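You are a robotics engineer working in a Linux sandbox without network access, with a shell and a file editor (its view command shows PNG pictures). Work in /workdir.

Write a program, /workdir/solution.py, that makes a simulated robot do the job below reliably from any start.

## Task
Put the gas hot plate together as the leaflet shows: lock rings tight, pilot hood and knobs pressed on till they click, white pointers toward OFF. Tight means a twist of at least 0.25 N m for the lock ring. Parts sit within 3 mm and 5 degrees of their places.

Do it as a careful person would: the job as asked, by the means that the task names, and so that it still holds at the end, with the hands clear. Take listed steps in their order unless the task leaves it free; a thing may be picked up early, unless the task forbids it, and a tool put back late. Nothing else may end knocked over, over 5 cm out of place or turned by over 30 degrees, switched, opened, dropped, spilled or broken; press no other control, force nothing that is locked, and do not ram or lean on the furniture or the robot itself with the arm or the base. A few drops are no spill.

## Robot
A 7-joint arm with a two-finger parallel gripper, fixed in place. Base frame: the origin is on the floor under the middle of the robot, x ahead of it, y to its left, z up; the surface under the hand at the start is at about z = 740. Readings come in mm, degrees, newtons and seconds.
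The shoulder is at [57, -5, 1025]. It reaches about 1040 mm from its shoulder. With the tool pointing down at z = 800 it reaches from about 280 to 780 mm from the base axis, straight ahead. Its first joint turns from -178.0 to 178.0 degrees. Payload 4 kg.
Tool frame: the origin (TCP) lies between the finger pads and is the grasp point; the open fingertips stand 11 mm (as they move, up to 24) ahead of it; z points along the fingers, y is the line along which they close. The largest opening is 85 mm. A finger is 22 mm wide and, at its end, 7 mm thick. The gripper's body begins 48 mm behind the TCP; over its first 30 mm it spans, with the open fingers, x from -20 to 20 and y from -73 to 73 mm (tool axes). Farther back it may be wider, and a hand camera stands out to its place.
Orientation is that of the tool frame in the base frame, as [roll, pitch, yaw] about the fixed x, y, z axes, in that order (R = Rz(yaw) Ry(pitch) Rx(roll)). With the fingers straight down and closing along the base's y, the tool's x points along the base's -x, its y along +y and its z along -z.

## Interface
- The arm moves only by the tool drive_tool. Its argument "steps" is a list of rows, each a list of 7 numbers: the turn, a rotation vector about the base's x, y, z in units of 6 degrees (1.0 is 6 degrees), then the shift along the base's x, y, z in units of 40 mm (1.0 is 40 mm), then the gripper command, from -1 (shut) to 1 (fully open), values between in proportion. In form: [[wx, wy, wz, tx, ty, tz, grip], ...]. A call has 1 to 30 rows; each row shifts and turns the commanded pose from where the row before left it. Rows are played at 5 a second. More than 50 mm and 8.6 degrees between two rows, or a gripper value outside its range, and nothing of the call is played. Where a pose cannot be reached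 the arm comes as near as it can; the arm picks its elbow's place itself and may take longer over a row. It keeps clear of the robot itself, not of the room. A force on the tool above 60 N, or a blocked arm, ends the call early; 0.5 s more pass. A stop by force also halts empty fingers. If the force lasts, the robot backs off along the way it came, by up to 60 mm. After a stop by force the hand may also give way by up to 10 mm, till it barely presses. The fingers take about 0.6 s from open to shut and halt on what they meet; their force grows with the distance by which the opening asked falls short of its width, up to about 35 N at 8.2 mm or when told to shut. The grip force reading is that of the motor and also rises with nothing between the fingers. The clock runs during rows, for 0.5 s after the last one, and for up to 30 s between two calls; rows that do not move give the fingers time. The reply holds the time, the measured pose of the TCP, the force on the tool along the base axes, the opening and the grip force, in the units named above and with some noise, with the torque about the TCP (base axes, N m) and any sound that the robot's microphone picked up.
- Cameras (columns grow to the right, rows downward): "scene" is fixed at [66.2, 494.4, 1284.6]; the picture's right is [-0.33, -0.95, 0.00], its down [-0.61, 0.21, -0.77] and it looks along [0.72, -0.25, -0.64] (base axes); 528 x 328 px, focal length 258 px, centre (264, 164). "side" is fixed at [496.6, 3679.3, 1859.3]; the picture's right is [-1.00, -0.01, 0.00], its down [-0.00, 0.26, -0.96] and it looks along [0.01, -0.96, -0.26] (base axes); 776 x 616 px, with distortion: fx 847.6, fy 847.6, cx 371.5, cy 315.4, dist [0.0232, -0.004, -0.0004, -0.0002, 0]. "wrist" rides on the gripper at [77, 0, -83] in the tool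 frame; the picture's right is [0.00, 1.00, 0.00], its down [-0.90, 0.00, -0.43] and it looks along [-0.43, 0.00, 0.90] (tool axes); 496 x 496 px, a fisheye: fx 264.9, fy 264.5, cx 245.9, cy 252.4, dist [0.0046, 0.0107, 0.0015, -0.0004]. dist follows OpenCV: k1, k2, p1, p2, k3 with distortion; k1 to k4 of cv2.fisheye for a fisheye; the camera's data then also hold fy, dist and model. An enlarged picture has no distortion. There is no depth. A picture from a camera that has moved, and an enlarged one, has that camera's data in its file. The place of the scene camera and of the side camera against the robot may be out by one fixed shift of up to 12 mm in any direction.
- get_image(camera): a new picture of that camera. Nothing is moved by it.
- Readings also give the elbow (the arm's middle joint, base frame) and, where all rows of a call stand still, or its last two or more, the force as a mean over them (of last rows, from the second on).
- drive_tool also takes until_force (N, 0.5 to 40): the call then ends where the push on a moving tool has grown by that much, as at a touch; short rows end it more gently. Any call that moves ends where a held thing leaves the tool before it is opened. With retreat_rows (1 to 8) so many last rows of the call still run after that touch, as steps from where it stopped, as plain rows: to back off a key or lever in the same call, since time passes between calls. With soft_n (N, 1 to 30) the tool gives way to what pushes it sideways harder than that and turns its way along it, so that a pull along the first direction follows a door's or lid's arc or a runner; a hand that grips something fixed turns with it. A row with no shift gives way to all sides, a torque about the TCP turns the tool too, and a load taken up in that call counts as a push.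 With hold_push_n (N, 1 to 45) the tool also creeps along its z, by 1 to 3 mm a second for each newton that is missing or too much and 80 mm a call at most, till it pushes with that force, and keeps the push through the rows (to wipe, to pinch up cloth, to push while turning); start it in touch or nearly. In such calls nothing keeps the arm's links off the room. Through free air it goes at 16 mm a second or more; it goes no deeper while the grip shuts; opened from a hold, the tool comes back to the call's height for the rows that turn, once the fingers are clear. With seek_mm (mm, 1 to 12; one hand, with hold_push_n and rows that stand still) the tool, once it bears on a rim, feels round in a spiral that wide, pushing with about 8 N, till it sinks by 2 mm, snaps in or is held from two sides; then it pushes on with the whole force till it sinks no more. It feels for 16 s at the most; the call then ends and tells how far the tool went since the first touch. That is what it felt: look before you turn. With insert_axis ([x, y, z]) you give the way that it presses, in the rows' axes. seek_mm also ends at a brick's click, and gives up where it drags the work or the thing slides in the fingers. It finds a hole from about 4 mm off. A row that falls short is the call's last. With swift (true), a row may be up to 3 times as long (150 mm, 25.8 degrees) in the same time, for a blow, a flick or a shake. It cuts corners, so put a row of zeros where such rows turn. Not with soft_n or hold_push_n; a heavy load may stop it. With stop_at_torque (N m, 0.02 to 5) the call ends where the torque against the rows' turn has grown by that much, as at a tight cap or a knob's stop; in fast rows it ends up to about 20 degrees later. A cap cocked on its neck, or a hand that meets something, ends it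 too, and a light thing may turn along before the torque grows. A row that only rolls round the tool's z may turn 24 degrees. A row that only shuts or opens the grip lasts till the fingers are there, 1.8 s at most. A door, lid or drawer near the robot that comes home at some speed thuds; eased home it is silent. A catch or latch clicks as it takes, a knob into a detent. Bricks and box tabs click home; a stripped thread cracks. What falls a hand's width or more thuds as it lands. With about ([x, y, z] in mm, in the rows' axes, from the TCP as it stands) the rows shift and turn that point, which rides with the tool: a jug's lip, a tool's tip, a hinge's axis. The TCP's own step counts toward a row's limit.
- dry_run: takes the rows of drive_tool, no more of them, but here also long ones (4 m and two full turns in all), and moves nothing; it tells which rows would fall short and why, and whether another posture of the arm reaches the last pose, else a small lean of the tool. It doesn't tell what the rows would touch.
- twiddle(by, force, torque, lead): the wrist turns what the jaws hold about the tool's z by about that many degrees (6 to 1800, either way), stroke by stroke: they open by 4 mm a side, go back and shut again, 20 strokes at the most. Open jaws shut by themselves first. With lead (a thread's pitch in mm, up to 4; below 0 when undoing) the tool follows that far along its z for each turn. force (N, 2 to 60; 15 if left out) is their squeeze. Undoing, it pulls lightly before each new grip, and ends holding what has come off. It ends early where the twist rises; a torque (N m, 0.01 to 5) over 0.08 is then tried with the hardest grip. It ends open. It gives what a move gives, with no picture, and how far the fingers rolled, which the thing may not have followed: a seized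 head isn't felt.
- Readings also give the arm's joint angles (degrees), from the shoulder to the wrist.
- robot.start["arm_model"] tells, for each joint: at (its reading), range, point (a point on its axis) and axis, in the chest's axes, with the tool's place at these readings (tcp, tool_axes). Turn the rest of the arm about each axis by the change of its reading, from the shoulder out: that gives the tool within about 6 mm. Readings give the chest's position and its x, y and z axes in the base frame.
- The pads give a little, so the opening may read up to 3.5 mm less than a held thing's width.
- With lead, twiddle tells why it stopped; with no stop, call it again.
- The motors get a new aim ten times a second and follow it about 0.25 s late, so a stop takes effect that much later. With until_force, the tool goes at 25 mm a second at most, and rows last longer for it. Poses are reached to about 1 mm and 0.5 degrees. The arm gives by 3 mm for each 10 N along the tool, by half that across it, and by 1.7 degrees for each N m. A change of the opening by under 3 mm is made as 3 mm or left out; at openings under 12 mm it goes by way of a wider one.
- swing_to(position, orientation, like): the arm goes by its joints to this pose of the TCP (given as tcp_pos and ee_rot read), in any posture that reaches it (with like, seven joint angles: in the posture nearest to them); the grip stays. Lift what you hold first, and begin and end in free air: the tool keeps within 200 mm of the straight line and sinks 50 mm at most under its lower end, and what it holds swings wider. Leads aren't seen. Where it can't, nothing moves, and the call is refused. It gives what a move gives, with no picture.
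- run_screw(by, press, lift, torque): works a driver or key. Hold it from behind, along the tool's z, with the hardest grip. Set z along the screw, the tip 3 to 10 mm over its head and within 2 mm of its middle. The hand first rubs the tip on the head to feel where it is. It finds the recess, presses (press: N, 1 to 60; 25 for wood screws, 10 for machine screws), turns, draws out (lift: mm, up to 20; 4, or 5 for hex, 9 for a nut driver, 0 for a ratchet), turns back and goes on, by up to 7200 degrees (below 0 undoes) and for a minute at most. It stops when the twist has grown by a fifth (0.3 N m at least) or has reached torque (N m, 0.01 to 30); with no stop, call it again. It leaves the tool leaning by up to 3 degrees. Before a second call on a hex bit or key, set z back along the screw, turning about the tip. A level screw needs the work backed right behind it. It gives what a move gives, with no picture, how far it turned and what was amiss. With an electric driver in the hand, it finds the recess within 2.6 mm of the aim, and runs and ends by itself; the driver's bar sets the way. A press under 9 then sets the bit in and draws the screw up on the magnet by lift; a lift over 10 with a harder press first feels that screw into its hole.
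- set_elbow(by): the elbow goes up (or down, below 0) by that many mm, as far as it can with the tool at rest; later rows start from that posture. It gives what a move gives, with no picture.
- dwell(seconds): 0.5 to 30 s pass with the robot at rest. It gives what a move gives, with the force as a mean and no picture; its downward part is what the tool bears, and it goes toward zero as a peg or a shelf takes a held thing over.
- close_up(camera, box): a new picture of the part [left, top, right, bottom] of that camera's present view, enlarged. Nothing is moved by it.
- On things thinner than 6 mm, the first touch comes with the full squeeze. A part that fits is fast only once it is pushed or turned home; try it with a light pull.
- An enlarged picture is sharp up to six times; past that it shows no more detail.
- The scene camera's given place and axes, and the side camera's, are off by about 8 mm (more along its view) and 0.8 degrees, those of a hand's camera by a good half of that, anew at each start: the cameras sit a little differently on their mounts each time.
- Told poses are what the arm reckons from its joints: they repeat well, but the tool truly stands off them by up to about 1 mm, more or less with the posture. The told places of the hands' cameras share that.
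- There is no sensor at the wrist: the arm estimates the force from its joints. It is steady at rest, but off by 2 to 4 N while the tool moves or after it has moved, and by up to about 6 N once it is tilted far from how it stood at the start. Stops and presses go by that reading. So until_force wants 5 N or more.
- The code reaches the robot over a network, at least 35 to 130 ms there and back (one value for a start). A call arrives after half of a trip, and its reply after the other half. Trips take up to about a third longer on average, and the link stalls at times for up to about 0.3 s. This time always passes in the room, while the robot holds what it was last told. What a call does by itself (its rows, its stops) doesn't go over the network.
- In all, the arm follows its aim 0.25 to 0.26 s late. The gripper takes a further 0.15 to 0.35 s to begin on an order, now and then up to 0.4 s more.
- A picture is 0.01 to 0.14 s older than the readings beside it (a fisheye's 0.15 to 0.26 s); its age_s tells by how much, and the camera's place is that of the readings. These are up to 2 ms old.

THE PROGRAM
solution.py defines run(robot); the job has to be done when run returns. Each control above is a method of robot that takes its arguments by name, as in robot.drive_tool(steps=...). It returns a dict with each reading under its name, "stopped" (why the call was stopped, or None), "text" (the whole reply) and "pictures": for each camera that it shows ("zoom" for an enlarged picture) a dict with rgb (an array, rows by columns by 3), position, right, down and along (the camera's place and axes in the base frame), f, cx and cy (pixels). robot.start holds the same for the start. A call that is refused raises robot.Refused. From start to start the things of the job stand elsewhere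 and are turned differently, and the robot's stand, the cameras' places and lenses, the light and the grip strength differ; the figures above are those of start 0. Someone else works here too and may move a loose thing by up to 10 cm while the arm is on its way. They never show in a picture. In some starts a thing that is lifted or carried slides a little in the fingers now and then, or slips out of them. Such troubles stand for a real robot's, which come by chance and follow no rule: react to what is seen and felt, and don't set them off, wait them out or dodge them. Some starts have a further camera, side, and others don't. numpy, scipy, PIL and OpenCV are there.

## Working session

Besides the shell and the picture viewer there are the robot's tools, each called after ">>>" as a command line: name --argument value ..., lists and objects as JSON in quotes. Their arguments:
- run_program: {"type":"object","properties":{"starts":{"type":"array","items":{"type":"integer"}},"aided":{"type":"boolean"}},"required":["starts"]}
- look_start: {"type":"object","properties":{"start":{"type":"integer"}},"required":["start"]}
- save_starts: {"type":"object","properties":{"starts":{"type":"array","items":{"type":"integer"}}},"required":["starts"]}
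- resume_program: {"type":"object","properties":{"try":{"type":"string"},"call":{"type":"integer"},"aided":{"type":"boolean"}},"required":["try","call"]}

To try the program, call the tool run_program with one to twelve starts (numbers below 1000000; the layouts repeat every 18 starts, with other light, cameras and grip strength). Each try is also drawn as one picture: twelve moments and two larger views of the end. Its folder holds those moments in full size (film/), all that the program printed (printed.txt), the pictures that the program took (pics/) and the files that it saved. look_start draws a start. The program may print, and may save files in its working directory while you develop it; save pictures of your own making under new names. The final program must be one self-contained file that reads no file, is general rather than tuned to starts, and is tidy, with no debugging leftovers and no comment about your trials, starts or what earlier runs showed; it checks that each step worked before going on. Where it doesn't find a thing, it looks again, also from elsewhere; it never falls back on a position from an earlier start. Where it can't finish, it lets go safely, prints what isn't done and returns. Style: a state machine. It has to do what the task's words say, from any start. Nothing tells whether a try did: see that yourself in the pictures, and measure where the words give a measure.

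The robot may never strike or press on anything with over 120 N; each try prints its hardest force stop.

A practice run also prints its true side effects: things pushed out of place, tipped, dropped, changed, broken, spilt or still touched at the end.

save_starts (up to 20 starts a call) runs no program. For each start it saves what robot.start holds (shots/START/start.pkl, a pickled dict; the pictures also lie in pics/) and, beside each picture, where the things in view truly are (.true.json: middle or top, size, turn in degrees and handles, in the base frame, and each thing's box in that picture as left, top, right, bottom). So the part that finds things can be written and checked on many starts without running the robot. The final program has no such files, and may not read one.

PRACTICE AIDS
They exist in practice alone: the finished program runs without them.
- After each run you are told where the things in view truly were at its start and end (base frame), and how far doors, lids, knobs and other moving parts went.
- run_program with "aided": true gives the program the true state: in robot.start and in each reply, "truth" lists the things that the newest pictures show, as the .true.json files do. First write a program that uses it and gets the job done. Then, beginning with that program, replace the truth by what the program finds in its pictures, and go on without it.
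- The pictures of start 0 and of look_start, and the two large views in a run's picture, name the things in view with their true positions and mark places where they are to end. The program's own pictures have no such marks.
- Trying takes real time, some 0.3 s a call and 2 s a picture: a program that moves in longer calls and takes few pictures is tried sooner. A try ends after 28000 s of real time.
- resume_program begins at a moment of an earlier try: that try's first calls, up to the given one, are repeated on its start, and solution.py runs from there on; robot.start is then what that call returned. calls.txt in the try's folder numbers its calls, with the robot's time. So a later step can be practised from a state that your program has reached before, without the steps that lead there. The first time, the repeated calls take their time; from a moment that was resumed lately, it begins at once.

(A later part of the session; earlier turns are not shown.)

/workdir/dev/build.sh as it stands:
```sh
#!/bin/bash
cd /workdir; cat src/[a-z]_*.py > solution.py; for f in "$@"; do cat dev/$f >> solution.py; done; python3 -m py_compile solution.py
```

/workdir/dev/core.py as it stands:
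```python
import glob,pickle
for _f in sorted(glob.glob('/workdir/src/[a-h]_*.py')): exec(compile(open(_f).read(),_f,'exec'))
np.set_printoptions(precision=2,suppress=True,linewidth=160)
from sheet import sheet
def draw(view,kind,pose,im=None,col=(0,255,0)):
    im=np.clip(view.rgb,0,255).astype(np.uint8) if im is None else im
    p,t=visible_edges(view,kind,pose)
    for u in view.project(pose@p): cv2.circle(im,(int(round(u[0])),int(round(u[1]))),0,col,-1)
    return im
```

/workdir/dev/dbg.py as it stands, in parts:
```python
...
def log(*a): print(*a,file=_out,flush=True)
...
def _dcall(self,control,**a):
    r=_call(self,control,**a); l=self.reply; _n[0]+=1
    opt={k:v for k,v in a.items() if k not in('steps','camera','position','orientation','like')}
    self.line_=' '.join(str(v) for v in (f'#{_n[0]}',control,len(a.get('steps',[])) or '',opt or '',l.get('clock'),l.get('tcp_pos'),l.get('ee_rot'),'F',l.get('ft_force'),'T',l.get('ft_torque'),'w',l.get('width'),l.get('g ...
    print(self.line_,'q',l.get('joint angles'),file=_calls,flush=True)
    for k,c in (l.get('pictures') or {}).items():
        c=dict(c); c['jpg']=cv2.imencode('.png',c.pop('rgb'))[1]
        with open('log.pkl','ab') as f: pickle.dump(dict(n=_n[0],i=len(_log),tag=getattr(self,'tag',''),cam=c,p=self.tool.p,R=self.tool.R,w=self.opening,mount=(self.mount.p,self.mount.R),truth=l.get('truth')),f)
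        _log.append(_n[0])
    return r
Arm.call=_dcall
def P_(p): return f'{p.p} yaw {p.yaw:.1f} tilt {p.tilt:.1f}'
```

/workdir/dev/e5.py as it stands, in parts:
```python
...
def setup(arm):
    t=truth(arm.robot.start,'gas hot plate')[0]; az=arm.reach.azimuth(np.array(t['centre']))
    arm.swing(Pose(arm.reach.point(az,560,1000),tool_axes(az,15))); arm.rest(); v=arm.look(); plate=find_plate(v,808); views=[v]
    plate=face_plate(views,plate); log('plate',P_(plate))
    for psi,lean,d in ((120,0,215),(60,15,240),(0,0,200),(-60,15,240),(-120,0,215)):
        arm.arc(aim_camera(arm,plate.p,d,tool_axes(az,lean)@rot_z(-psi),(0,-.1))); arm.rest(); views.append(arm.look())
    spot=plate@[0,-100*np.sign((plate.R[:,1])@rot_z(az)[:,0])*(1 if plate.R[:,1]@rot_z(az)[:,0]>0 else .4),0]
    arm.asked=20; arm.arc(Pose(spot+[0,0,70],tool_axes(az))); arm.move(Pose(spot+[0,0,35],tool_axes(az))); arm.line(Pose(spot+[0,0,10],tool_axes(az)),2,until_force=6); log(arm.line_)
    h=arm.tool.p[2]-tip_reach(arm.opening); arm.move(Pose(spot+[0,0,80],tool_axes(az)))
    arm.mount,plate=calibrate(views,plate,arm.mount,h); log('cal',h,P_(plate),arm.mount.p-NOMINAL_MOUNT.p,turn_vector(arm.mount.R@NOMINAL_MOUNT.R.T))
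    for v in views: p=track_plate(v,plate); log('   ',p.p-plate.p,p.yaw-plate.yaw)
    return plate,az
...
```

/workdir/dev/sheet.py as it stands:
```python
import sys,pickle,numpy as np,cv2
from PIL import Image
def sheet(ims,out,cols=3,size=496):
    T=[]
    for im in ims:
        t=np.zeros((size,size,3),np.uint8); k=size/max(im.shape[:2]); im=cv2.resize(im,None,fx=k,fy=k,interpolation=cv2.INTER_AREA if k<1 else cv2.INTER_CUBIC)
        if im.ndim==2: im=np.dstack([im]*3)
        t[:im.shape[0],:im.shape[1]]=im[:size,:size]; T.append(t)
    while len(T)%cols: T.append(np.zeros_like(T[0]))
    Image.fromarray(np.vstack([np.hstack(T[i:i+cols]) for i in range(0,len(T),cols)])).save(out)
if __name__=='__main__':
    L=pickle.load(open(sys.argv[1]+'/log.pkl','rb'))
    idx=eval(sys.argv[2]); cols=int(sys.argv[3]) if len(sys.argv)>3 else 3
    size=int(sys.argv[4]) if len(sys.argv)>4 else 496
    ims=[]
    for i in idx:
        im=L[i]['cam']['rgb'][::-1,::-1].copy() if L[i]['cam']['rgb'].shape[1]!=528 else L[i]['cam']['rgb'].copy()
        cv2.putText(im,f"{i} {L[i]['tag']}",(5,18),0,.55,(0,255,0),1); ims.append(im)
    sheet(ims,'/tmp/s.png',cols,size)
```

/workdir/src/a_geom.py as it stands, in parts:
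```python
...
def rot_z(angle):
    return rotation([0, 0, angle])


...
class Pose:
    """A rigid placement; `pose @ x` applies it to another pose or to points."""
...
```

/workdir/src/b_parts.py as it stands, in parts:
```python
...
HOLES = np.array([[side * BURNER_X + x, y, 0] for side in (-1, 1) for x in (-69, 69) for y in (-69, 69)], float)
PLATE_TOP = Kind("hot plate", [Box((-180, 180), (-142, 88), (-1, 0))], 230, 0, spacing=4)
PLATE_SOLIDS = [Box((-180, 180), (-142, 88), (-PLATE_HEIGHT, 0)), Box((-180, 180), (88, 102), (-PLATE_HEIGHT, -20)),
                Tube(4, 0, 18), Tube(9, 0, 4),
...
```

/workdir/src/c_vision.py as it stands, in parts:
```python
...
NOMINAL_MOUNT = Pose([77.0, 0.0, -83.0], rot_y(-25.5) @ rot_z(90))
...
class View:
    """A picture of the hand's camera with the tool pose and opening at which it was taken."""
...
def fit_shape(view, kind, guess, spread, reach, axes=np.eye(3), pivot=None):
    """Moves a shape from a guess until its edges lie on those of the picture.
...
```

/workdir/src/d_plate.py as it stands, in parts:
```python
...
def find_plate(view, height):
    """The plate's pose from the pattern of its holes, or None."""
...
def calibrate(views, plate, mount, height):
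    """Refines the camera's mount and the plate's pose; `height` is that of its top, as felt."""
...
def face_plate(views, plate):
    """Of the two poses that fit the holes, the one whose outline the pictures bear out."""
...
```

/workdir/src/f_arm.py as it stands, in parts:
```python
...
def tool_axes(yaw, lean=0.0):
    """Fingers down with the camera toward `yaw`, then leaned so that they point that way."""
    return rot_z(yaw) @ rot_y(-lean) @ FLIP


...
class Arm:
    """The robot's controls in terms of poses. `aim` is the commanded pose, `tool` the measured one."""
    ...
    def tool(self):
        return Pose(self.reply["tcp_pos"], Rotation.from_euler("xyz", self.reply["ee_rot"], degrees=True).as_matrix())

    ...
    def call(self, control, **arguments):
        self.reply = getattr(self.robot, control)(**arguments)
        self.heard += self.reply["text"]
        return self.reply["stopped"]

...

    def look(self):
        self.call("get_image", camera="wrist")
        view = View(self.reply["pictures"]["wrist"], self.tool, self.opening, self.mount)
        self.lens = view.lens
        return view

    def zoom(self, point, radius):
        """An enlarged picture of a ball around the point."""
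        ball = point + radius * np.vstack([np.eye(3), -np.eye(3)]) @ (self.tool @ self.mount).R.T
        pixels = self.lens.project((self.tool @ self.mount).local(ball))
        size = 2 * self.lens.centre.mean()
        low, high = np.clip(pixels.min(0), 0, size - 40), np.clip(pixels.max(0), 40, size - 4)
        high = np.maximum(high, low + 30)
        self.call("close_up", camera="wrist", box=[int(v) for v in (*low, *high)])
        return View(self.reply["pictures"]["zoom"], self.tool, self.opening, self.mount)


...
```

View /tmp/s.png

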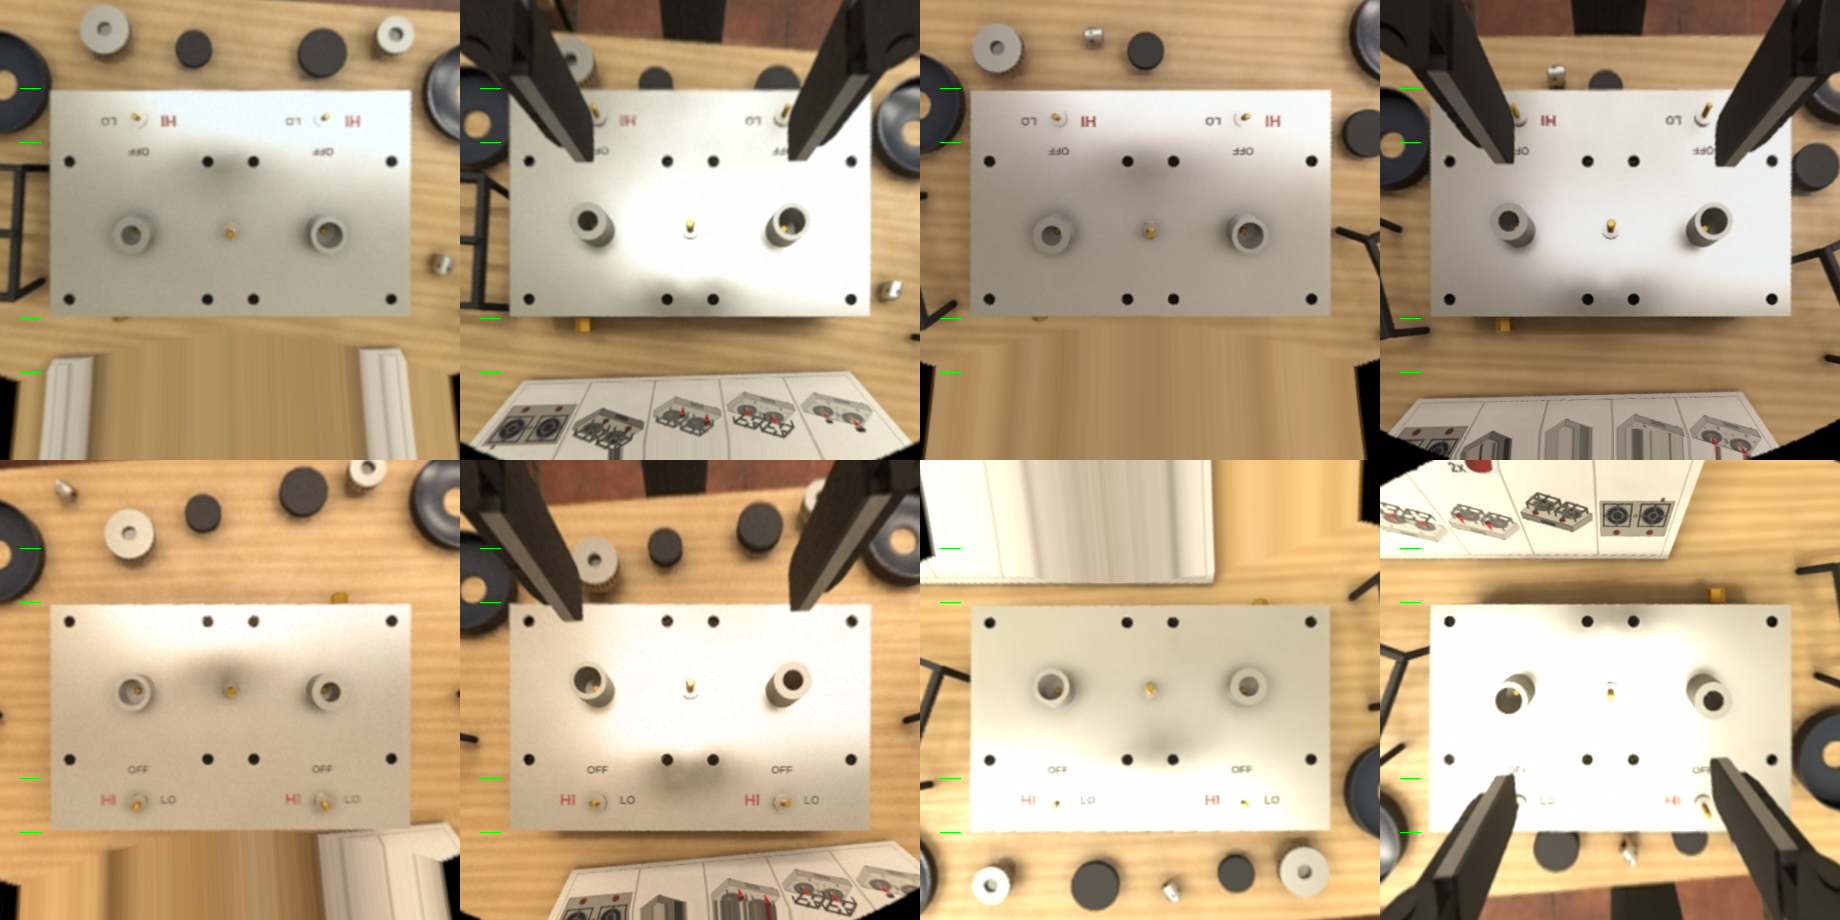

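```bash
cd /workdir; sed -i 's/(-142, 88)/(-140, 86)/g; s/(88, 102)/(86, 102)/' src/b_parts.py; cat > /tmp/t1.py <<'E'
import sys; sys.path.insert(0,'/workdir/dev')
from core import *
for s in (0,1,4,10):
    L=pickle.load(open(f'/workdir/runs/005_start{s}/log.pkl','rb'))
    V=[View(l['cam'],Pose(l['p'],l['R']),85,NOMINAL_MOUNT) for l in L]
    for v in V:
        plate=find_plate(v,808)
        if plate is not None: break
    p0=plate
    r=[[round(fit_shape(v,PLATE_TOP,p,[3,3,0,0,0,1],5).support,2) for v in V[:4]] for p in (plate,plate@Pose(R=rot_z(180)))]
    m,plate=calibrate(V,plate,NOMINAL_MOUNT,808)
    print(s,r,[[round(fit_shape(v,PLATE_TOP,p,np.zeros(6),1).support,2) for v in V[:6]] for p in (plate,plate@Pose(R=rot_z(180)))], face_plate(V,plate).yaw)
E
python3 /tmp/t1.py
```

```text
0 [[0.26, 0.34, 0.33, 0.25], [0.51, 0.8, 0.64, 0.71]] [[0.41, 0.44, 0.54, 0.4, 0.46, 0.35], [1.0, 1.0, 0.99, 1.0, 1.0, 1.0]] -85.9153886222418
1 [[0.36, 0.32, 0.03, 0.43], [0.5, 0.7, 0.42, 0.69]] [[0.4, 0.45, 0.6, 0.52, 0.33, 0.25], [0.99, 1.0, 0.99, 1.0, 0.98, 1.0]] -90.27267474454334
4 [[0.54, 0.57, 0.41, 0.63], [0.28, 0.1, 0.06, 0.19]] [[0.96, 1.0, 1.0, 0.96, 1.0, 1.0], [0.4, 0.34, 0.33, 0.43, 0.61, 0.43]] 86.07311194395305
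10 [[0.83, 0.99, 0.96, 0.76], [0.18, 0.61, 0.35, 0.36]] [[0.93, 1.0, 1.0, 0.99, 0.98, 1.0], [0.31, 0.36, 0.41, 0.47, 0.48, 0.3]] -140.0273088429652
```

```bash
cd /workdir; python3 - <<'E'
s=open('dev/e5.py').read()
s=s.replace("    plate=face_plate(views,plate); log('plate',P_(plate))\n","    log('plate',P_(plate))\n")
import re
a=s.index("    spot=plate@[0,-100"); b=s.index("\n",a)
s=s[:a]+"    spot=plate.p-rot_z(az)[:,0]*45"+s[b:]
s=s.replace("arm.mount,plate=calibrate(views,plate,arm.mount,h); log(","arm.mount,plate=calibrate(views,plate,arm.mount,h); plate=face_plate(views,plate); log(")
open('dev/e5.py','w').write(s)
E
dev/build.sh dbg.py e5.py; grep -n "spot=" dev/e5.py | cut -c1-120
```

```text
11:    spot=plate.p-rot_z(az)[:,0]*45
```

>>> run_program --starts '[1]' --aided true

```text
start 1: the program crashed; ended at 9 s after 3 calls; force stops 0; side effects: none; picture: runs/007_start1/film.png
truly, at the start (base frame, mm): gas hot plate middle [602.0, -4.0, 786.0], turned -90.0 degrees; drip bowl middle [398.0, 301.0, 748.0], turned 89.0 degrees; large burner head middle [420.0, -179.0, 752.0], turned -96.0 degrees; large burner cap middle [519.0, 258.0, 747.0], turned -52.0 degrees; pan grate middle [673.0, 320.0, 771.0], turned 23.0 degrees; drip bowl middle [481.0, -289.0, 748.0], turned -91.0 degrees; small burner head middle [429.0, 417.0, 752.0], turned 1.0 degrees; small burner cap middle [419.0, -8.0, 747.0], turned -147.0 degrees; pan grate middle [677.0, -329.0, 771.0], turned -165.0 degrees; lock ring middle [475.0, 488.0, 746.0], turned 114.0 degrees; gas knob middle [573.0, 472.0, 753.0], turned -64.0 degrees; lock ring middle [430.0, -440.0, 746.0], turned -44.0 degrees; gas knob middle [624.0, -491.0, 753.0], turned -151.0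 degrees; pilot hood middle [400.0, -71.0, 749.0], turned 96.0 degrees
truly, at the end (base frame, mm): gas hot plate middle [602.0, -4.0, 786.0], turned -90.0 degrees; drip bowl middle [398.0, 301.0, 748.0], turned 89.0 degrees; large burner head middle [420.0, -179.0, 752.0], turned -96.0 degrees; large burner cap middle [519.0, 258.0, 747.0], turned -52.0 degrees; pan grate middle [673.0, 320.0, 771.0], turned 23.0 degrees; drip bowl middle [481.0, -289.0, 748.0], turned -91.0 degrees; small burner head middle [429.0, 417.0, 752.0], turned 1.0 degrees; small burner cap middle [419.0, -8.0, 747.0], turned -147.0 degrees; pan grate middle [677.0, -329.0, 771.0], turned -165.0 degrees; lock ring middle [475.0, 488.0, 746.0], turned 114.0 degrees; gas knob middle [573.0, 472.0, 753.0], turned -64.0 degrees; lock ring middle [430.0, -440.0, 746.0], turned -44.0 degrees; gas knob middle [624.0, -491.0, 753.0], turned -151.0 degrees; pilot hood middle [400.0, -71.0, 749.0], turned 96.0 degrees; leaflet middle [906.0, -40.0, 873.0], turned -89.0 degrees
Traceback (most recent call last):
  File "solution.py", line 815, in run
    arm=Arm(robot); plate,az=setup(arm); table=plate.p[2]-68
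                             ~~~~~^^^^^
  File "solution.py", line 776, in setup
    arm.swing(Pose(arm.reach.point(az,560,1000),tool_axes(az,15))); arm.rest(); v=arm.look(); plate=find_plate(v,808); views=[v]
                                                                                  ~~~~~~~~^^
  File "solution.py", line 712, in look
    self.call("get_image", camera="wrist")
    ~~~~~~~~~^^^^^^^^^^^^^^^^^^^^^^^^^^^^^
  File "solution.py", line 765, in _dcall
    with open('log.pkl','ab') as f: pickle.dump(dict(n=_n[0],i=len(_log),tag=getattr(self,'tag',''),cam=c,p=self.tool.p,R=self.tool.R,w=self.opening,mount=(self.mount.p,self.mount.R),truth=l.get('truth')),f)
                                                                                                            ^^^^^^^^^
  File "solution.py", line 634, in tool
    return Pose(self.reply["tcp_pos"], Rotation.from_euler("xyz", self.reply["ee_rot"], degrees=True).as_matrix())
                ~~~~~~~~~~^^^^^^^^^^^
KeyError: 'tcp_pos'
```

```bash
cd /workdir; grep -n "get_image\|close_up" -A4 dev/xlib.py | head -40; cat runs/007_start1/trace.txt | cut -c1-400; cat runs/007_start1/calls.txt | cut -c1-300
```

```text
37:        r=s.r.get_image(camera=cam); s.last=r if 'tcp_pos' in r else s.last
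38-        c=r['pictures'][cam]; s.keep(tag,c); return c
39-    def keep(s,tag,c):
40-        s.log.append(dict(tag=tag,cam=c,p=s.p,R=s.R,w=s.last['width'],truth=s.last.get('truth')))
41-    def save(s): pickle.dump(s.log,open('log.pkl','wb'))
--
51:        r=s.r.close_up(camera='wrist',box=box); z=r['pictures']['zoom']; s.keep(tag,z); return z
52-def axes(c): return np.array([c['right'],c['down'],c['along']],float)
53-def project(c,P):
54-    q=(np.asarray(P,float)-c['position'])@axes(c).T
55-    if c.get('model')=='fisheye':
#1 swing_to   7.5 [619.9, -4.1, 1000.1] [179.8, -15.1, -0.1] F [0.3, 0.3, -0.3] T [0.04, 0.01, -0.08] w 85.3 0.1 q [0.1, 25.8, 1.0, 83.6, -0.5, 55.5, 0.8]
#2 dwell  {'seconds': 0.5} 8.6 [619.8, -4.0, 1000.3] [179.8, -15.1, -0.1] F [0.4, 0.0, -0.4] T [0.06, 0.02, -0.06] w 85.3 0.0 mean force: [0.44, -0.06, -0.29] q [0.2, 25.8, 1.0, 83.7, -0.5, 55.5, 0.8]
#3 get_image   None None None F None T None w None None taken q None
1 7.5 s swing_to
2 8.6 s dwell
3 8.6 s get_image
```

```bash
cd /workdir; python3 - <<'E'
s=open('src/f_arm.py').read()
s=s.replace('''        self.call("get_image", camera="wrist")
        view = View(self.reply["pictures"]["wrist"], self.tool, self.opening, self.mount)
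        self.lens = view.lens
        return view
''','''        view = self.picture("get_image", "wrist")
        self.lens = view.lens
        return view
''')
s=s.replace('''        self.call("close_up", camera="wrist", box=[int(v) for v in (*low, *high)])
        return View(self.reply["pictures"]["zoom"], self.tool, self.opening, self.mount)
''','''        return self.picture("close_up", "zoom", box=[int(v) for v in (*low, *high)])
''')
s=s.replace('''    def look(self):
''','''    def picture(self, control, name, **arguments):
        reply = getattr(self.robot, control)(camera="wrist", **arguments)
        return View(reply["pictures"][name], self.tool, self.opening, self.mount)

    def look(self):
''')
open('src/f_arm.py','w').write(s)
s=open('dev/dbg.py').read()
a=s.index("    for k,c in (l.get('pictures')"); b=s.index("    return r\n")
s=s[:a]+s[b:]
s=s.replace("Arm.call=_dcall\n",'''Arm.call=_dcall
def _dpicture(self,control,name,**a):
    l=getattr(self.robot,control)(camera='wrist',**a); _n[0]+=1
    print(f'#{_n[0]} {control} pic {len(_log)}',getattr(self,'tag',''),file=_calls,flush=True)
    c=dict(l['pictures'][name]); c['jpg']=cv2.imencode('.png',c.pop('rgb'))[1]; self.truth=l.get('truth')
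    with open('log.pkl','ab') as f: pickle.dump(dict(n=_n[0],i=len(_log),tag=getattr(self,'tag',''),cam=c,p=self.tool.p,R=self.tool.R,w=self.opening,mount=(self.mount.p,self.mount.R),truth=l.get('truth')),f)
    _log.append(_n[0])
    return View(l['pictures'][name],self.tool,self.opening,self.mount)
Arm.picture=_dpicture
''')
open('dev/dbg.py','w').write(s)
s=open('dev/core.py').read()
s+='''
def load(run):
    L=[]
    import os
    d=run if os.path.isdir(run) else glob.glob(f'/workdir/runs/{run}*')[0]
    with open(d+'/log.pkl','rb') as f:
        while True:
            try: l=pickle.load(f)
            except EOFError: break
            L.append(l)
    return L
def view_of(l):
    c=dict(l['cam']); c['rgb']=cv2.imdecode(c['jpg'],1)
    return View(c,Pose(l['p'],l['R']),l['w'],Pose(*l['mount']))
def show(run,idx,cols=4,size=400):
    L=load(run); ims=[]
    for i in idx:
        if i>=len(L): break
        im=cv2.imdecode(L[i]['cam']['jpg'],1).copy(); cv2.putText(im,f"{L[i]['i']} {L[i]['tag']}",(5,22),0,.7,(0,255,0),2); ims.append(im)
    sheet(ims,'/tmp/s.png',cols,size)
'''
open('dev/core.py','w').write(s)
open('dev/show.py','w').write('''import sys; sys.path.insert(0,'/workdir/dev')
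from core import *
show(sys.argv[1],eval(sys.argv[2]),*[int(a) for a in sys.argv[3:]])
''')
E
dev/build.sh dbg.py e5.py
```

```text
(no output)
```

>>> run_program --starts '[1]' --aided true

```text
start 1: the program crashed; ended at 631 s after 321 calls; force stops 0; side effects: none; picture: runs/008_start1/film.png
truly, at the start (base frame, mm): gas hot plate middle [602.0, -4.0, 786.0], turned -90.0 degrees; drip bowl middle [398.0, 301.0, 748.0], turned 89.0 degrees; large burner head middle [420.0, -179.0, 752.0], turned -96.0 degrees; large burner cap middle [519.0, 258.0, 747.0], turned -52.0 degrees; pan grate middle [673.0, 320.0, 771.0], turned 23.0 degrees; drip bowl middle [481.0, -289.0, 748.0], turned -91.0 degrees; small burner head middle [429.0, 417.0, 752.0], turned 1.0 degrees; small burner cap middle [419.0, -8.0, 747.0], turned -147.0 degrees; pan grate middle [677.0, -329.0, 771.0], turned -165.0 degrees; lock ring middle [475.0, 488.0, 746.0], turned 114.0 degrees; gas knob middle [573.0, 472.0, 753.0], turned -64.0 degrees; lock ring middle [430.0, -440.0, 746.0], turned -44.0 degrees; gas knob middle [624.0, -491.0, 753.0], turned -151.0 degrees; pilot hood middle [400.0, -71.0, 749.0], turned 96.0 degrees
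truly, at the end (base frame, mm): gas hot plate middle [602.0, -4.0, 786.0], turned -90.0 degrees; drip bowl middle [620.0, 89.0, 818.0], turned 57.0 degrees; large burner head middle [621.0, 88.0, 832.0], turned -58.0 degrees; large burner cap middle [621.0, 87.0, 844.0], turned -64.0 degrees; pan grate middle [621.0, 89.0, 833.0], turned 0.0 degrees; drip bowl middle [620.0, -95.0, 818.0], turned -66.0 degrees; small burner head middle [621.0, -96.0, 832.0], turned -58.0 degrees; small burner cap middle [621.0, -95.0, 844.0], turned -155.0 degrees; pan grate middle [621.0, -95.0, 833.0], turned -180.0 degrees; lock ring middle [621.0, 88.0, 819.0], turned 64.0 degrees; gas knob middle [509.0, 89.0, 827.0], turned -104.0 degrees; lock ring middle [620.0, -96.0, 819.0], turned -21.0 degrees; gas knob middle [624.0, -491.0, 753.0], turned -151.0 degrees
Traceback (most recent call last):
  File "solution.py", line 847, in run
    t=T(KNOB,i); a=arm.reach.azimuth(t.p); hold=pick(arm,KNOB,t,t.yaw+90,0,table)
                                                ~~~~^^^^^^^^^^^^^^^^^^^^^^^^^^^^^
  File "solution.py", line 798, in pick
    arm.asked=85; g=G(pose); travel(arm,g.shifted(-g.R[:,2]*(60 if kind.radius<50 else 110))); arm.rest(); arm.tag='pre '+kind.name
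                             ~~~~~~^^^^^^^^^^^^^^^^^^^^^^^^^^^^^^^^^^^^^^^^^^^^^^^^^^^^^^^^^^
  File "solution.py", line 794, in travel
    arm.arc(arm.reach.drawn_in(Pose([*goal.p[:2],max(z,goal.p[2])],goal.R))); arm.move(goal)
                                                                              ~~~~~~~~^^^^^^
  File "solution.py", line 675, in move
    raise Trouble(f"the arm fell short ({stopped})")
<run_path>.Trouble: the arm fell short (None)
```

```bash
cd /workdir; cut -c1-420 runs/008_start1/out.txt
```

```text
plate [625.13   2.82 808.  ] yaw 89.9 tilt 0.0
#21 drive_tool 13 {'until_force': 6} 37.8 [579.9, 3.4, 833.8] [179.9, 0.1, -0.6] F [0.2, 0.4, 0.1] T [-0.06, 0.17, 0.04] w 20.4 0.0 stopped in row 8: the force on the tool changed by as much as was asked; the commanded pose now lies on the row's line, as far along as the tool got
cal 809.8466666666666 [619.91  -3.02 809.82] yaw -89.9 tilt 0.0 [-6.36  4.5   1.79] [-0.11 -0.06 -0.37]
    [-0.18  0.05 -0.16] 0.017021385659532484
    [-0.    0.22  0.13] -0.053666839099903996
    [-0.02  0.03 -0.24] -0.06337816958776443
    [-0.1  -0.08  0.03] 0.051228925075818665
    [-0.   -0.23  0.06] -0.037548460688512364
    [ 0.3   0.03 -0.21] -0.03686587603677083
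pilot hood seen [398.89 -59.85 749.54] yaw -84.2 tilt 90.0 0.7389020500955862 246 [ 0.04  0.21 -1.28]
#29 drive_tool 7 {'until_force': 8} 53.4 [400.4, -81.5, 769.4] [180.0, 35.0, -83.9] F [0.3, 1.4, -0.2] T [-0.11, 0.09, -0.01] w 32.3 0.2
#31 dwell  {'seconds': 0.5} 55.8 [400.4, -81.5, 769.4] [180.0, 35.0, -83.9] F [0.4, 1.2, -0.2] T [-0.1, 0.11, 0.01] w 18.0 37.1 mean force: [0.56, 1.22, -0.21]
#33 dwell  {'seconds': 0.5} 58.6 [400.8, -81.8, 809.3] [180.0, 35.0, -83.9] F [1.4, 1.1, -0.7] T [-0.12, 0.23, -0.01] w 18.0 37.6 mean force: [1.33, 1.0, -0.74]
   held [ 0.65 -0.01  0.63] [-0.07 -0.76 -0.02] 0.49 120 tilt 90.75568505224447
   held [-0.22  0.03  0.16] [-0.05 -0.65 -0.01] 0.51 118 tilt 0.8064800533515194
   plate [-0.02 -1.7  -0.33] 0.03279066480567394
   err [-0.36  0.3   0.16]
#42 drive_tool 11 {'until_force': 8} 69.9 [600.0, -5.0, 848.2] [179.3, -56.6, 0.3] F [0.6, -0.6, -1.3] T [0.25, -0.19, 0.19] w 18.0 37.2 stopped in row 6: the force on the tool changed by as much as was asked; the commanded pose now lies on the row's line, as far along as the tool got
   left [-0.24 -0.09 13.13]
#43 drive_tool 22 {'until_force': 32} 74.8 [600.0, -4.6, 835.5] [179.2, -57.9, 0.6] F [-2.6, 0.1, 14.8] T [0.18, -0.39, 0.11] w 18.0 37.9
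   left [1.   0.37 0.88]
   held [-0.13 -0.03  0.1 ] [-0.04 -1.28 -0.02] 0.54 120 tilt 0.31503785490242026
   left [0.97 0.14 0.72]
drip bowl seen [397.2  301.41 740.68] yaw 89.0 tilt 0.0 0.6266676187515259 295 [-0.8   0.41 -1.14]
#55 drive_tool 7 {'until_force': 8} 90.5 [353.0, 262.0, 769.6] [179.9, 0.0, -48.3] F [0.6, -0.4, -0.2] T [0.07, 0.26, -0.02] w 20.7 0.0
#57 dwell  {'seconds': 0.5} 92.9 [352.9, 262.0, 769.5] [179.9, 0.0, -48.3] F [0.2, -0.8, 0.1] T [0.15, 0.21, -0.02] w 4.4 34.6 mean force: [0.58, -0.5, -0.05]
#59 dwell  {'seconds': 0.5} 95.7 [352.8, 262.0, 809.7] [179.8, 0.0, -48.3] F [0.3, 0.4, -1.4] T [-0.11, 0.18, -0.09] w 4.4 35.3 mean force: [0.21, 0.27, -1.2]
   held [-1.33  0.4   1.56] [-1.06 -0.2  -0.04] 0.85 166 tilt 1.17900695232519
   held [0.06 0.12 0.14] [-0.15  0.11  0.  ] 0.86 166 tilt 0.226948503215901
   plate [0.48 0.3  0.09] 0.018457217132251458
   err [-0.3   0.31 -1.25]
#68 drive_tool 16 {'until_force': 8} 107.5 [562.0, 78.9, 839.4] [-178.8, -0.2, -80.9] F [-1.1, -0.9, 0.3] T [0.14, -0.03, 0.1] w 4.4 35.1 stopped in row 16: the force on the tool changed by as much as was asked; the commanded pose now lies on the row's line, as far along as the tool got
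   left [-0.13  0.14  1.54]
drip bowl seen [ 481.85 -288.46  739.89] yaw -91.0 tilt 0.0 0.6513205170631409 298 [ 0.85  0.54 -1.93]
#79 drive_tool 7 {'until_force': 8} 123.2 [432.2, -254.3, 770.5] [-179.8, -0.1, 55.2] F [0.4, 0.1, 1.0] T [-0.06, 0.1, -0.04] w 20.7 0.0
#81 dwell  {'seconds': 0.5} 125.6 [432.2, -254.3, 770.5] [-179.8, 0.0, 55.3] F [0.3, -0.3, 1.1] T [0.0, 0.07, -0.05] w 2.4 32.4 mean force: [0.64, -0.19, 1.0]
#83 dwell  {'seconds': 0.5} 128.4 [432.3, -253.9, 810.0] [-179.7, -0.1, 55.3] F [0.9, -0.3, -1.0] T [0.02, 0.17, -0.2] w 2.4 32.3 mean force: [0.83, -0.26, -1.18]
   held [-0.47 -0.88  2.75] [2.41 1.11 0.01] 0.77 174 tilt 2.7904580049982988
   held [ 0.06 -0.08 -0.07] [-0.88 -1.11 -0.  ] 0.8 177 tilt 1.2519806184517932
   plate [-0.09 -0.12  0.18] -0.052727332218282186
   err [-0.04  0.24 -0.68]
#92 drive_tool 16 {'until_force': 8} 140.0 [560.8, -84.5, 840.4] [178.5, 0.0, 80.3] F [0.5, -0.7, 0.9] T [0.28, 0.19, -0.09] w 2.4 32.1 stopped in row 16: the force on the tool changed by as much as was asked; the commanded pose now lies on the row's line, as far along as the tool got
   left [-0.31 -0.05  1.  ]
lock ring seen [474.55 488.15 740.26] yaw 114.0 tilt 0.0 0.9478567652751166 269 [-0.45  0.15 -1.56]
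#103 drive_tool 7 {'until_force': 8} 156.5 [474.3, 487.4, 764.3] [180.0, 0.0, 49.6] F [0.5, -0.2, 0.0] T [-0.08, 0.16, 0.08] w 62.6 0.1
#105 dwell  {'seconds': 0.5} 159.2 [474.2, 487.2, 764.7] [180.0, 0.0, 49.6] F [1.0, -0.1, 0.9] T [-0.03, 0.24, 0.08] w 47.6 37.9 mean force: [0.99, -0.13, 0.85]
#107 dwell  {'seconds': 0.5} 162.0 [474.3, 487.6, 804.1] [180.0, 0.0, 49.6] F [0.2, -0.5, -0.9] T [0.0, 0.03, -0.04] w 47.6 37.7 mean force: [0.11, -0.63, -0.89]
   held [-0.41  0.69  1.48] [0.01 0.06 0.01] 0.98 228 tilt 0.06088159122104707
   held [-0.05 -0.04  0.14] [ 0.01 -0.13 -0.  ] 0.91 228 tilt 0.22514238478409046
   plate [ 0.74 -0.39  0.12] 0.004348480618091344
   err [-0.39 -0.11 -0.82]
#116 drive_tool 14 {'until_force': 8} 174.1 [619.6, 88.6, 842.3] [179.9, -0.2, 8.9] F [0.3, 0.0, 0.2] T [0.08, 0.18, -0.13] w 47.6 37.1 stopped in row 13: the force on the tool changed by as much as was asked; the commanded pose now lies on the row's line, as far along as the tool got
   left [ 0.24 -0.23  4.98]
#117 twiddle  {'by': 720, 'force': 15, 'torque': 0.35, 'lead': 2} 224.8 [620.8, 88.7, 840.0] [179.6, 0.2, -171.3] F [0.9, -0.2, -0.3] T [0.06, 0.14, -0.07] w 70.7 0.2 mean force: [0.87, -0.2, -0.29] fingers rolled: 720.0 strokes: 5
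   ring [-92.22   0.92   5.1 ] 0.12454565546738977 0.7343294864363643
#119 twiddle  {'by': 720, 'force': 15, 'torque': 0.35, 'lead': 2} 276.1 [620.4, 88.6, 838.8] [-179.5, 0.1, -11.1] F [0.9, 0.3, -2.0] T [0.14, 0.13, 0.03] w 70.7 0.1 mean force: [0.99, 0.23, -1.96] fingers rolled: 370.0 strokes: 5 stopped: the twist at the wrist rose to the torque asked for
   ring [-91.44   0.46   3.26] 0.14089589352578477 0.6488938124018624
lock ring seen [ 430.1  -440.16  740.39] yaw -44.0 tilt 0.0 0.9212638560480344 269 [ 0.1  -0.16 -1.43]
#131 drive_tool 7 {'until_force': 8} 291.6 [429.7, -440.3, 764.6] [-179.8, 0.3, -50.0] F [0.4, 0.2, 0.1] T [0.02, 0.08, 0.0] w 62.6 0.0
#133 dwell  {'seconds': 0.5} 294.6 [429.6, -440.3, 764.6] [-179.8, 0.2, -50.0] F [0.3, 0.2, 0.1] T [0.03, 0.06, 0.0] w 47.6 37.7 mean force: [0.22, 0.01, 0.25]
#135 dwell  {'seconds': 0.5} 297.4 [430.1, -440.6, 804.3] [-179.8, 0.3, -50.0] F [1.0, 0.0, -1.9] T [0.04, 0.19, -0.03] w 47.6 37.3 mean force: [1.0, 0.23, -1.92]
   held [-0.34  0.75  1.57] [0.09 0.05 0.  ] 0.96 228 tilt 0.10215657837587155
   held [-0.02 -0.    0.01] [-0.01 -0.05  0.  ] 0.93 228 tilt 0.023013013380431237
   plate [-0.64 -0.32  0.37] 0.010242485095702136
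   err [-0.56 -0.03  0.31]
#144 drive_tool 14 {'until_force': 8} 309.2 [619.8, -95.2, 842.3] [-179.9, 0.2, -9.5] F [1.2, 0.0, -0.2] T [-0.05, 0.04, 0.0] w 47.6 37.5 stopped in row 13: the force on the tool changed by as much as was asked; the commanded pose now lies on the row's line, as far along as the tool got
   left [0.14 0.13 5.11]
#145 twiddle  {'by': 720, 'force': 15, 'torque': 0.35, 'lead': 2} 359.6 [620.5, -95.4, 839.9] [179.7, 0.5, 170.7] F [-0.4, -0.3, -0.9] T [-0.05, -0.1, -0.09] w 70.7 0.0 mean force: [-0.13, -0.56, -0.94] fingers rolled: 720.0 strokes: 5
   ring [91.96  0.44  4.81] 0.0666285881088213 0.6591495587593067
#147 twiddle  {'by': 720, 'force': 15, 'torque': 0.35, 'lead': 2} 410.1 [620.7, -95.9, 839.5] [-179.5, -0.2, -35.5] F [0.1, -0.8, -0.2] T [0.13, -0.06, 0.06] w 70.7 0.1 mean force: [-0.05, -0.56, -0.21] fingers rolled: 383.0 strokes: 5 stopped: the twist at the wrist rose to the torque asked for
   ring [92.32 -0.44  3.38] 0.1068213913234562 0.6240320147425953
large burner head seen [ 419.1  -179.16  740.25] yaw -96.0 tilt 0.0 0.9232573423068287 214 [-0.9  -0.16 -1.57]
#159 drive_tool 7 {'until_force': 8} 423.4 [419.1, -178.9, 772.3] [-179.8, -0.1, -26.5] F [0.0, 0.4, -0.6] T [-0.01, -0.04, -0.01] w 70.4 0.0
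#161 dwell  {'seconds': 0.5} 426.1 [419.1, -179.0, 772.5] [-179.8, -0.1, -26.5] F [0.0, 0.4, -0.5] T [0.0, 0.0, -0.02] w 56.1 37.5 mean force: [0.13, 0.35, -0.68]
#163 dwell  {'seconds': 0.5} 429.0 [419.0, -178.9, 812.5] [-179.8, -0.1, -26.5] F [2.0, 0.7, -1.8] T [-0.05, 0.4, -0.09] w 56.1 37.5 mean force: [2.06, 0.51, -1.74]
   held [-0.27  0.15  1.58] [ 0.12 -0.01  0.  ] 0.94 165 tilt 0.11744691595455412
   held [-0.04 -0.04  0.14] [0.04 0.03 0.  ] 0.96 167 tilt 0.226415237508185
   plate [ 0.51 -0.45  0.11] 0.06250395018813037
   err [-0.13  0.03 -0.02]
#172 drive_tool 10 {'until_force': 8} 439.9 [620.7, 88.8, 852.5] [-179.8, -0.3, 9.0] F [-0.1, 0.2, 2.6] T [-0.01, 0.23, 0.01] w 56.1 37.5
   left [-0.04  0.48 -1.72]
small burner head seen [428.88 416.64 740.47] yaw 1.0 tilt 0.0 0.8067916570671811 193 [-0.12 -0.36 -1.35]
#183 drive_tool 7 {'until_force': 8} 454.2 [429.0, 416.3, 775.3] [179.9, 0.1, 48.5] F [0.6, -0.4, -0.3] T [0.18, 0.13, -0.04] w 56.4 0.2
#185 dwell  {'seconds': 0.5} 457.0 [429.0, 416.2, 775.4] [179.9, 0.1, 48.5] F [0.6, -0.4, -0.1] T [0.16, 0.13, -0.03] w 42.2 37.9 mean force: [0.53, -0.48, -0.16]
#187 dwell  {'seconds': 0.5} 460.0 [428.9, 417.2, 815.3] [179.9, 0.1, 48.5] F [0.7, -1.2, -0.7] T [0.27, 0.08, -0.16] w 42.2 38.0 mean force: [0.82, -1.13, -0.77]
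   held [-0.16  0.79  1.41] [-0.45  0.07  0.  ] 0.91 143 tilt 0.454812153231813
   held [-0.06 -0.01  0.11] [-0.19 -0.12  0.  ] 0.89 143 tilt 0.1598254094613209
   plate [-0.39 -0.19  0.29] 0.009786416034131662
   err [ 0.19 -0.53 -0.01]
#196 drive_tool 10 {'until_force': 8} 471.4 [619.7, -95.5, 855.1] [-179.3, 0.1, -9.5] F [0.2, 0.7, 2.8] T [0.12, 0.2, 0.03] w 42.2 37.2
   left [ 0.33 -0.02 -1.81]
large burner cap seen [518.51 257.34 741.25] yaw -52.0 tilt 0.0 0.4855072498321533 138 [-0.49 -0.66 -0.57]
#207 drive_tool 7 {'until_force': 8} 486.1 [518.0, 257.4, 767.0] [-180.0, -0.1, 29.4] F [2.1, 0.0, -0.9] T [-0.05, 0.27, -0.08] w 72.4 0.0
#209 dwell  {'seconds': 0.5} 488.8 [518.1, 257.1, 767.8] [-180.0, -0.1, 29.5] F [1.6, -0.4, -1.2] T [0.02, 0.17, -0.06] w 57.1 37.4 mean force: [1.62, -0.46, -1.12]
#211 dwell  {'seconds': 0.5} 491.7 [518.7, 257.0, 807.3] [-180.0, -0.1, 29.5] F [1.8, -0.6, -1.8] T [0.18, 0.29, -0.03] w 57.1 38.6 mean force: [1.65, -0.85, -2.06]
   held [-0.5   0.32  2.47] [-0.26  0.89  0.  ] 0.99 97 tilt 0.9277428698238239
   held [-0.06  0.03  0.16] [-0.24 -0.2   0.  ] 0.99 97 tilt 0.15610267455970073
   plate [ 0.3  -0.44  0.1 ] 0.023661378035640723
   err [-0.29  0.16 -0.43]
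#220 drive_tool 7 {'until_force': 8} 500.4 [620.5, 88.7, 864.9] [-179.6, 0.5, 9.3] F [0.0, -0.8, 1.9] T [0.16, 0.05, -0.02] w 57.1 37.7
   left [ 0.09  0.26 -2.53]
small burner cap seen [418.59  -8.05 741.4 ] yaw -147.0 tilt 0.0 0.5370370149612427 108 [-0.41 -0.05 -0.42]
#230 drive_tool 7 {'until_force': 8} 512.8 [419.2, -8.2, 769.8] [179.8, 0.1, -1.0] F [0.9, -0.2, -2.0] T [0.0, 0.24, 0.04] w 58.5 0.0
#232 dwell  {'seconds': 0.5} 515.7 [419.1, -8.2, 769.9] [179.8, 0.1, -1.0] F [0.9, -0.1, -2.3] T [-0.01, 0.25, 0.05] w 43.2 37.2 mean force: [0.92, -0.11, -2.14]
#234 dwell  {'seconds': 0.5} 518.5 [418.6, -8.4, 810.6] [179.9, 0.1, -1.0] F [0.9, 0.3, -2.7] T [-0.02, 0.2, -0.01] w 43.2 38.2 mean force: [0.91, 0.57, -2.75]
   held [-0.26  0.45  1.85] [-0.07  1.68 -0.  ] 0.95 65 tilt 1.6775989238024869
   held [-0.37  0.07  0.63] [-0.16 -0.58  0.  ] 0.83 65 tilt 0.4025623748783251
   plate [-0.31 -0.2   0.33] 0.006697482412533873
   err [ 0.89 -0.01 -0.15]
#243 drive_tool 7 {'until_force': 8} 527.5 [621.8, -95.0, 867.1] [-179.8, 0.7, -9.5] F [-0.6, -1.3, 1.5] T [0.3, 0.08, 0.09] w 43.2 37.6
   left [-0.23  0.66 -2.27]
pan grate seen [671.9  319.84 739.3 ] yaw 23.7 tilt 0.0 0.8290598392486572 702 [-1.1  -0.16 -2.52]
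#253 drive_tool 7 {'until_force': 8} 540.5 [641.3, 306.6, 817.8] [180.0, 0.1, 23.1] F [0.1, -0.3, -0.4] T [0.13, 0.14, -0.04] w 26.9 0.0
#255 dwell  {'seconds': 0.5} 542.7 [641.2, 306.5, 818.0] [180.0, 0.0, 23.2] F [-1.2, -0.4, 0.3] T [0.12, -0.11, -0.03] w 8.2 38.2 mean force: [-0.07, -0.1, 0.18]
#257 dwell  {'seconds': 0.5} 545.5 [640.7, 306.6, 857.8] [-180.0, 0.4, 23.1] F [1.9, -0.5, -5.9] T [0.13, 0.51, -0.05] w 8.2 37.6 mean force: [1.61, -0.41, -5.79]
   held [-0.18  0.33  2.42] [ 0.07 -0.08  0.13] 0.98 486 tilt 0.4856209923005372
   held [-0.29  0.19  0.59] [-0.16 -0.61  0.03] 0.81 485 tilt 0.7545378465015742
   err [ 0.17 -0.47 -0.5 ]
#266 drive_tool 7 {'until_force': 8} 555.0 [586.7, 89.2, 879.9] [-179.8, -0.8, -0.1] F [-0.7, 1.1, -0.5] T [-0.14, 0.04, -0.04] w 8.2 37.8
   left [-0.03  0.71 -2.64]
pan grate seen [ 676.58 -328.41  739.39] yaw -164.7 tilt 0.0 0.8383724689483643 702 [-0.42  0.59 -2.43]
#276 drive_tool 7 {'until_force': 8} 568.9 [644.4, -337.3, 817.7] [-179.8, -0.1, 14.9] F [0.0, 0.0, -0.6] T [0.06, 0.08, -0.04] w 26.9 0.1
#278 dwell  {'seconds': 0.5} 571.3 [644.4, -337.3, 817.4] [-179.8, -0.1, 14.9] F [-0.4, -0.2, -0.8] T [0.12, -0.12, 0.05] w 8.2 37.8 mean force: [0.1, -0.05, -0.41]
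#280 dwell  {'seconds': 0.5} 574.1 [643.9, -337.1, 857.3] [-179.8, 0.2, 14.9] F [0.1, 1.0, -6.4] T [-0.2, 0.2, -0.03] w 8.2 37.9 mean force: [0.22, 0.88, -6.52]
   held [-0.38  0.42  2.72] [ 0.14 -0.01  0.13] 0.96 482 tilt 0.3414527328532865
   held [0.02 0.01 0.03] [ 0.13 -0.05 -0.06] 0.79 482 tilt 0.2767802729776468
   err [ 0.08 -0.05 -1.42]
#289 drive_tool 7 {'until_force': 8} 583.9 [587.4, -94.7, 879.6] [179.9, -0.3, 0.0] F [-0.6, -0.7, 0.8] T [0.09, 0.04, 0.08] w 8.2 38.3
   left [ 0.05  0.57 -2.43]
gas knob seen [572.48 471.97 740.9 ] yaw -63.6 tilt 0.0 0.7648390154352666 305 [-0.52 -0.03 -0.93]
#299 drive_tool 7 {'until_force': 8} 599.2 [573.0, 472.0, 765.8] [-179.8, -0.1, 26.1] F [0.0, 0.0, 0.2] T [0.07, -0.02, -0.02] w 50.0 0.1
#301 dwell  {'seconds': 0.5} 602.1 [572.9, 471.9, 765.7] [-179.8, -0.1, 26.1] F [0.2, 0.1, 0.4] T [0.06, 0.01, -0.02] w 36.0 37.9 mean force: [0.03, -0.1, 0.25]
#303 dwell  {'seconds': 0.5} 605.0 [573.0, 471.9, 806.2] [-179.9, -0.1, 26.1] F [0.7, -0.3, -2.4] T [0.09, 0.23, -0.09] w 36.0 38.0 mean force: [0.9, -0.31, -2.38]
   held [-0.97  0.56  2.4 ] [ 0.25  2.08 -0.73] 0.65 232 tilt 2.0889417426833887
   held [-0.14 -0.08 -0.21] [-0.23 -0.29 -1.04] 0.42 225 tilt 0.24593082561939925
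   err [ 0.62  0.18 -1.94]
#312 drive_tool 10 {'until_force': 8} 616.4 [509.8, 88.8, 840.0] [-180.0, 1.7, -1.8] F [1.4, 0.3, 1.3] T [0.11, 0.29, -0.03] w 35.4 35.2 stopped in row 10: the force on the tool changed by as much as was asked; the commanded pose now lies on the row's line, as far along as the tool got
   left [0.19 0.22 2.16]
#313 drive_tool 11 {'until_force': 32} 619.1 [509.5, 88.8, 838.1] [-179.9, 1.5, -1.7] F [-3.7, -0.8, 16.5] T [0.09, 0.41, 0.02] w 35.4 34.6 heard: snap
   left [0.15 0.01 0.25]
   held [-0.45  0.02 -0.19] [-0.    2.07  0.2 ] 0.3 225 tilt 2.2638065443313655
   left [0.15 0.01 0.25]
```

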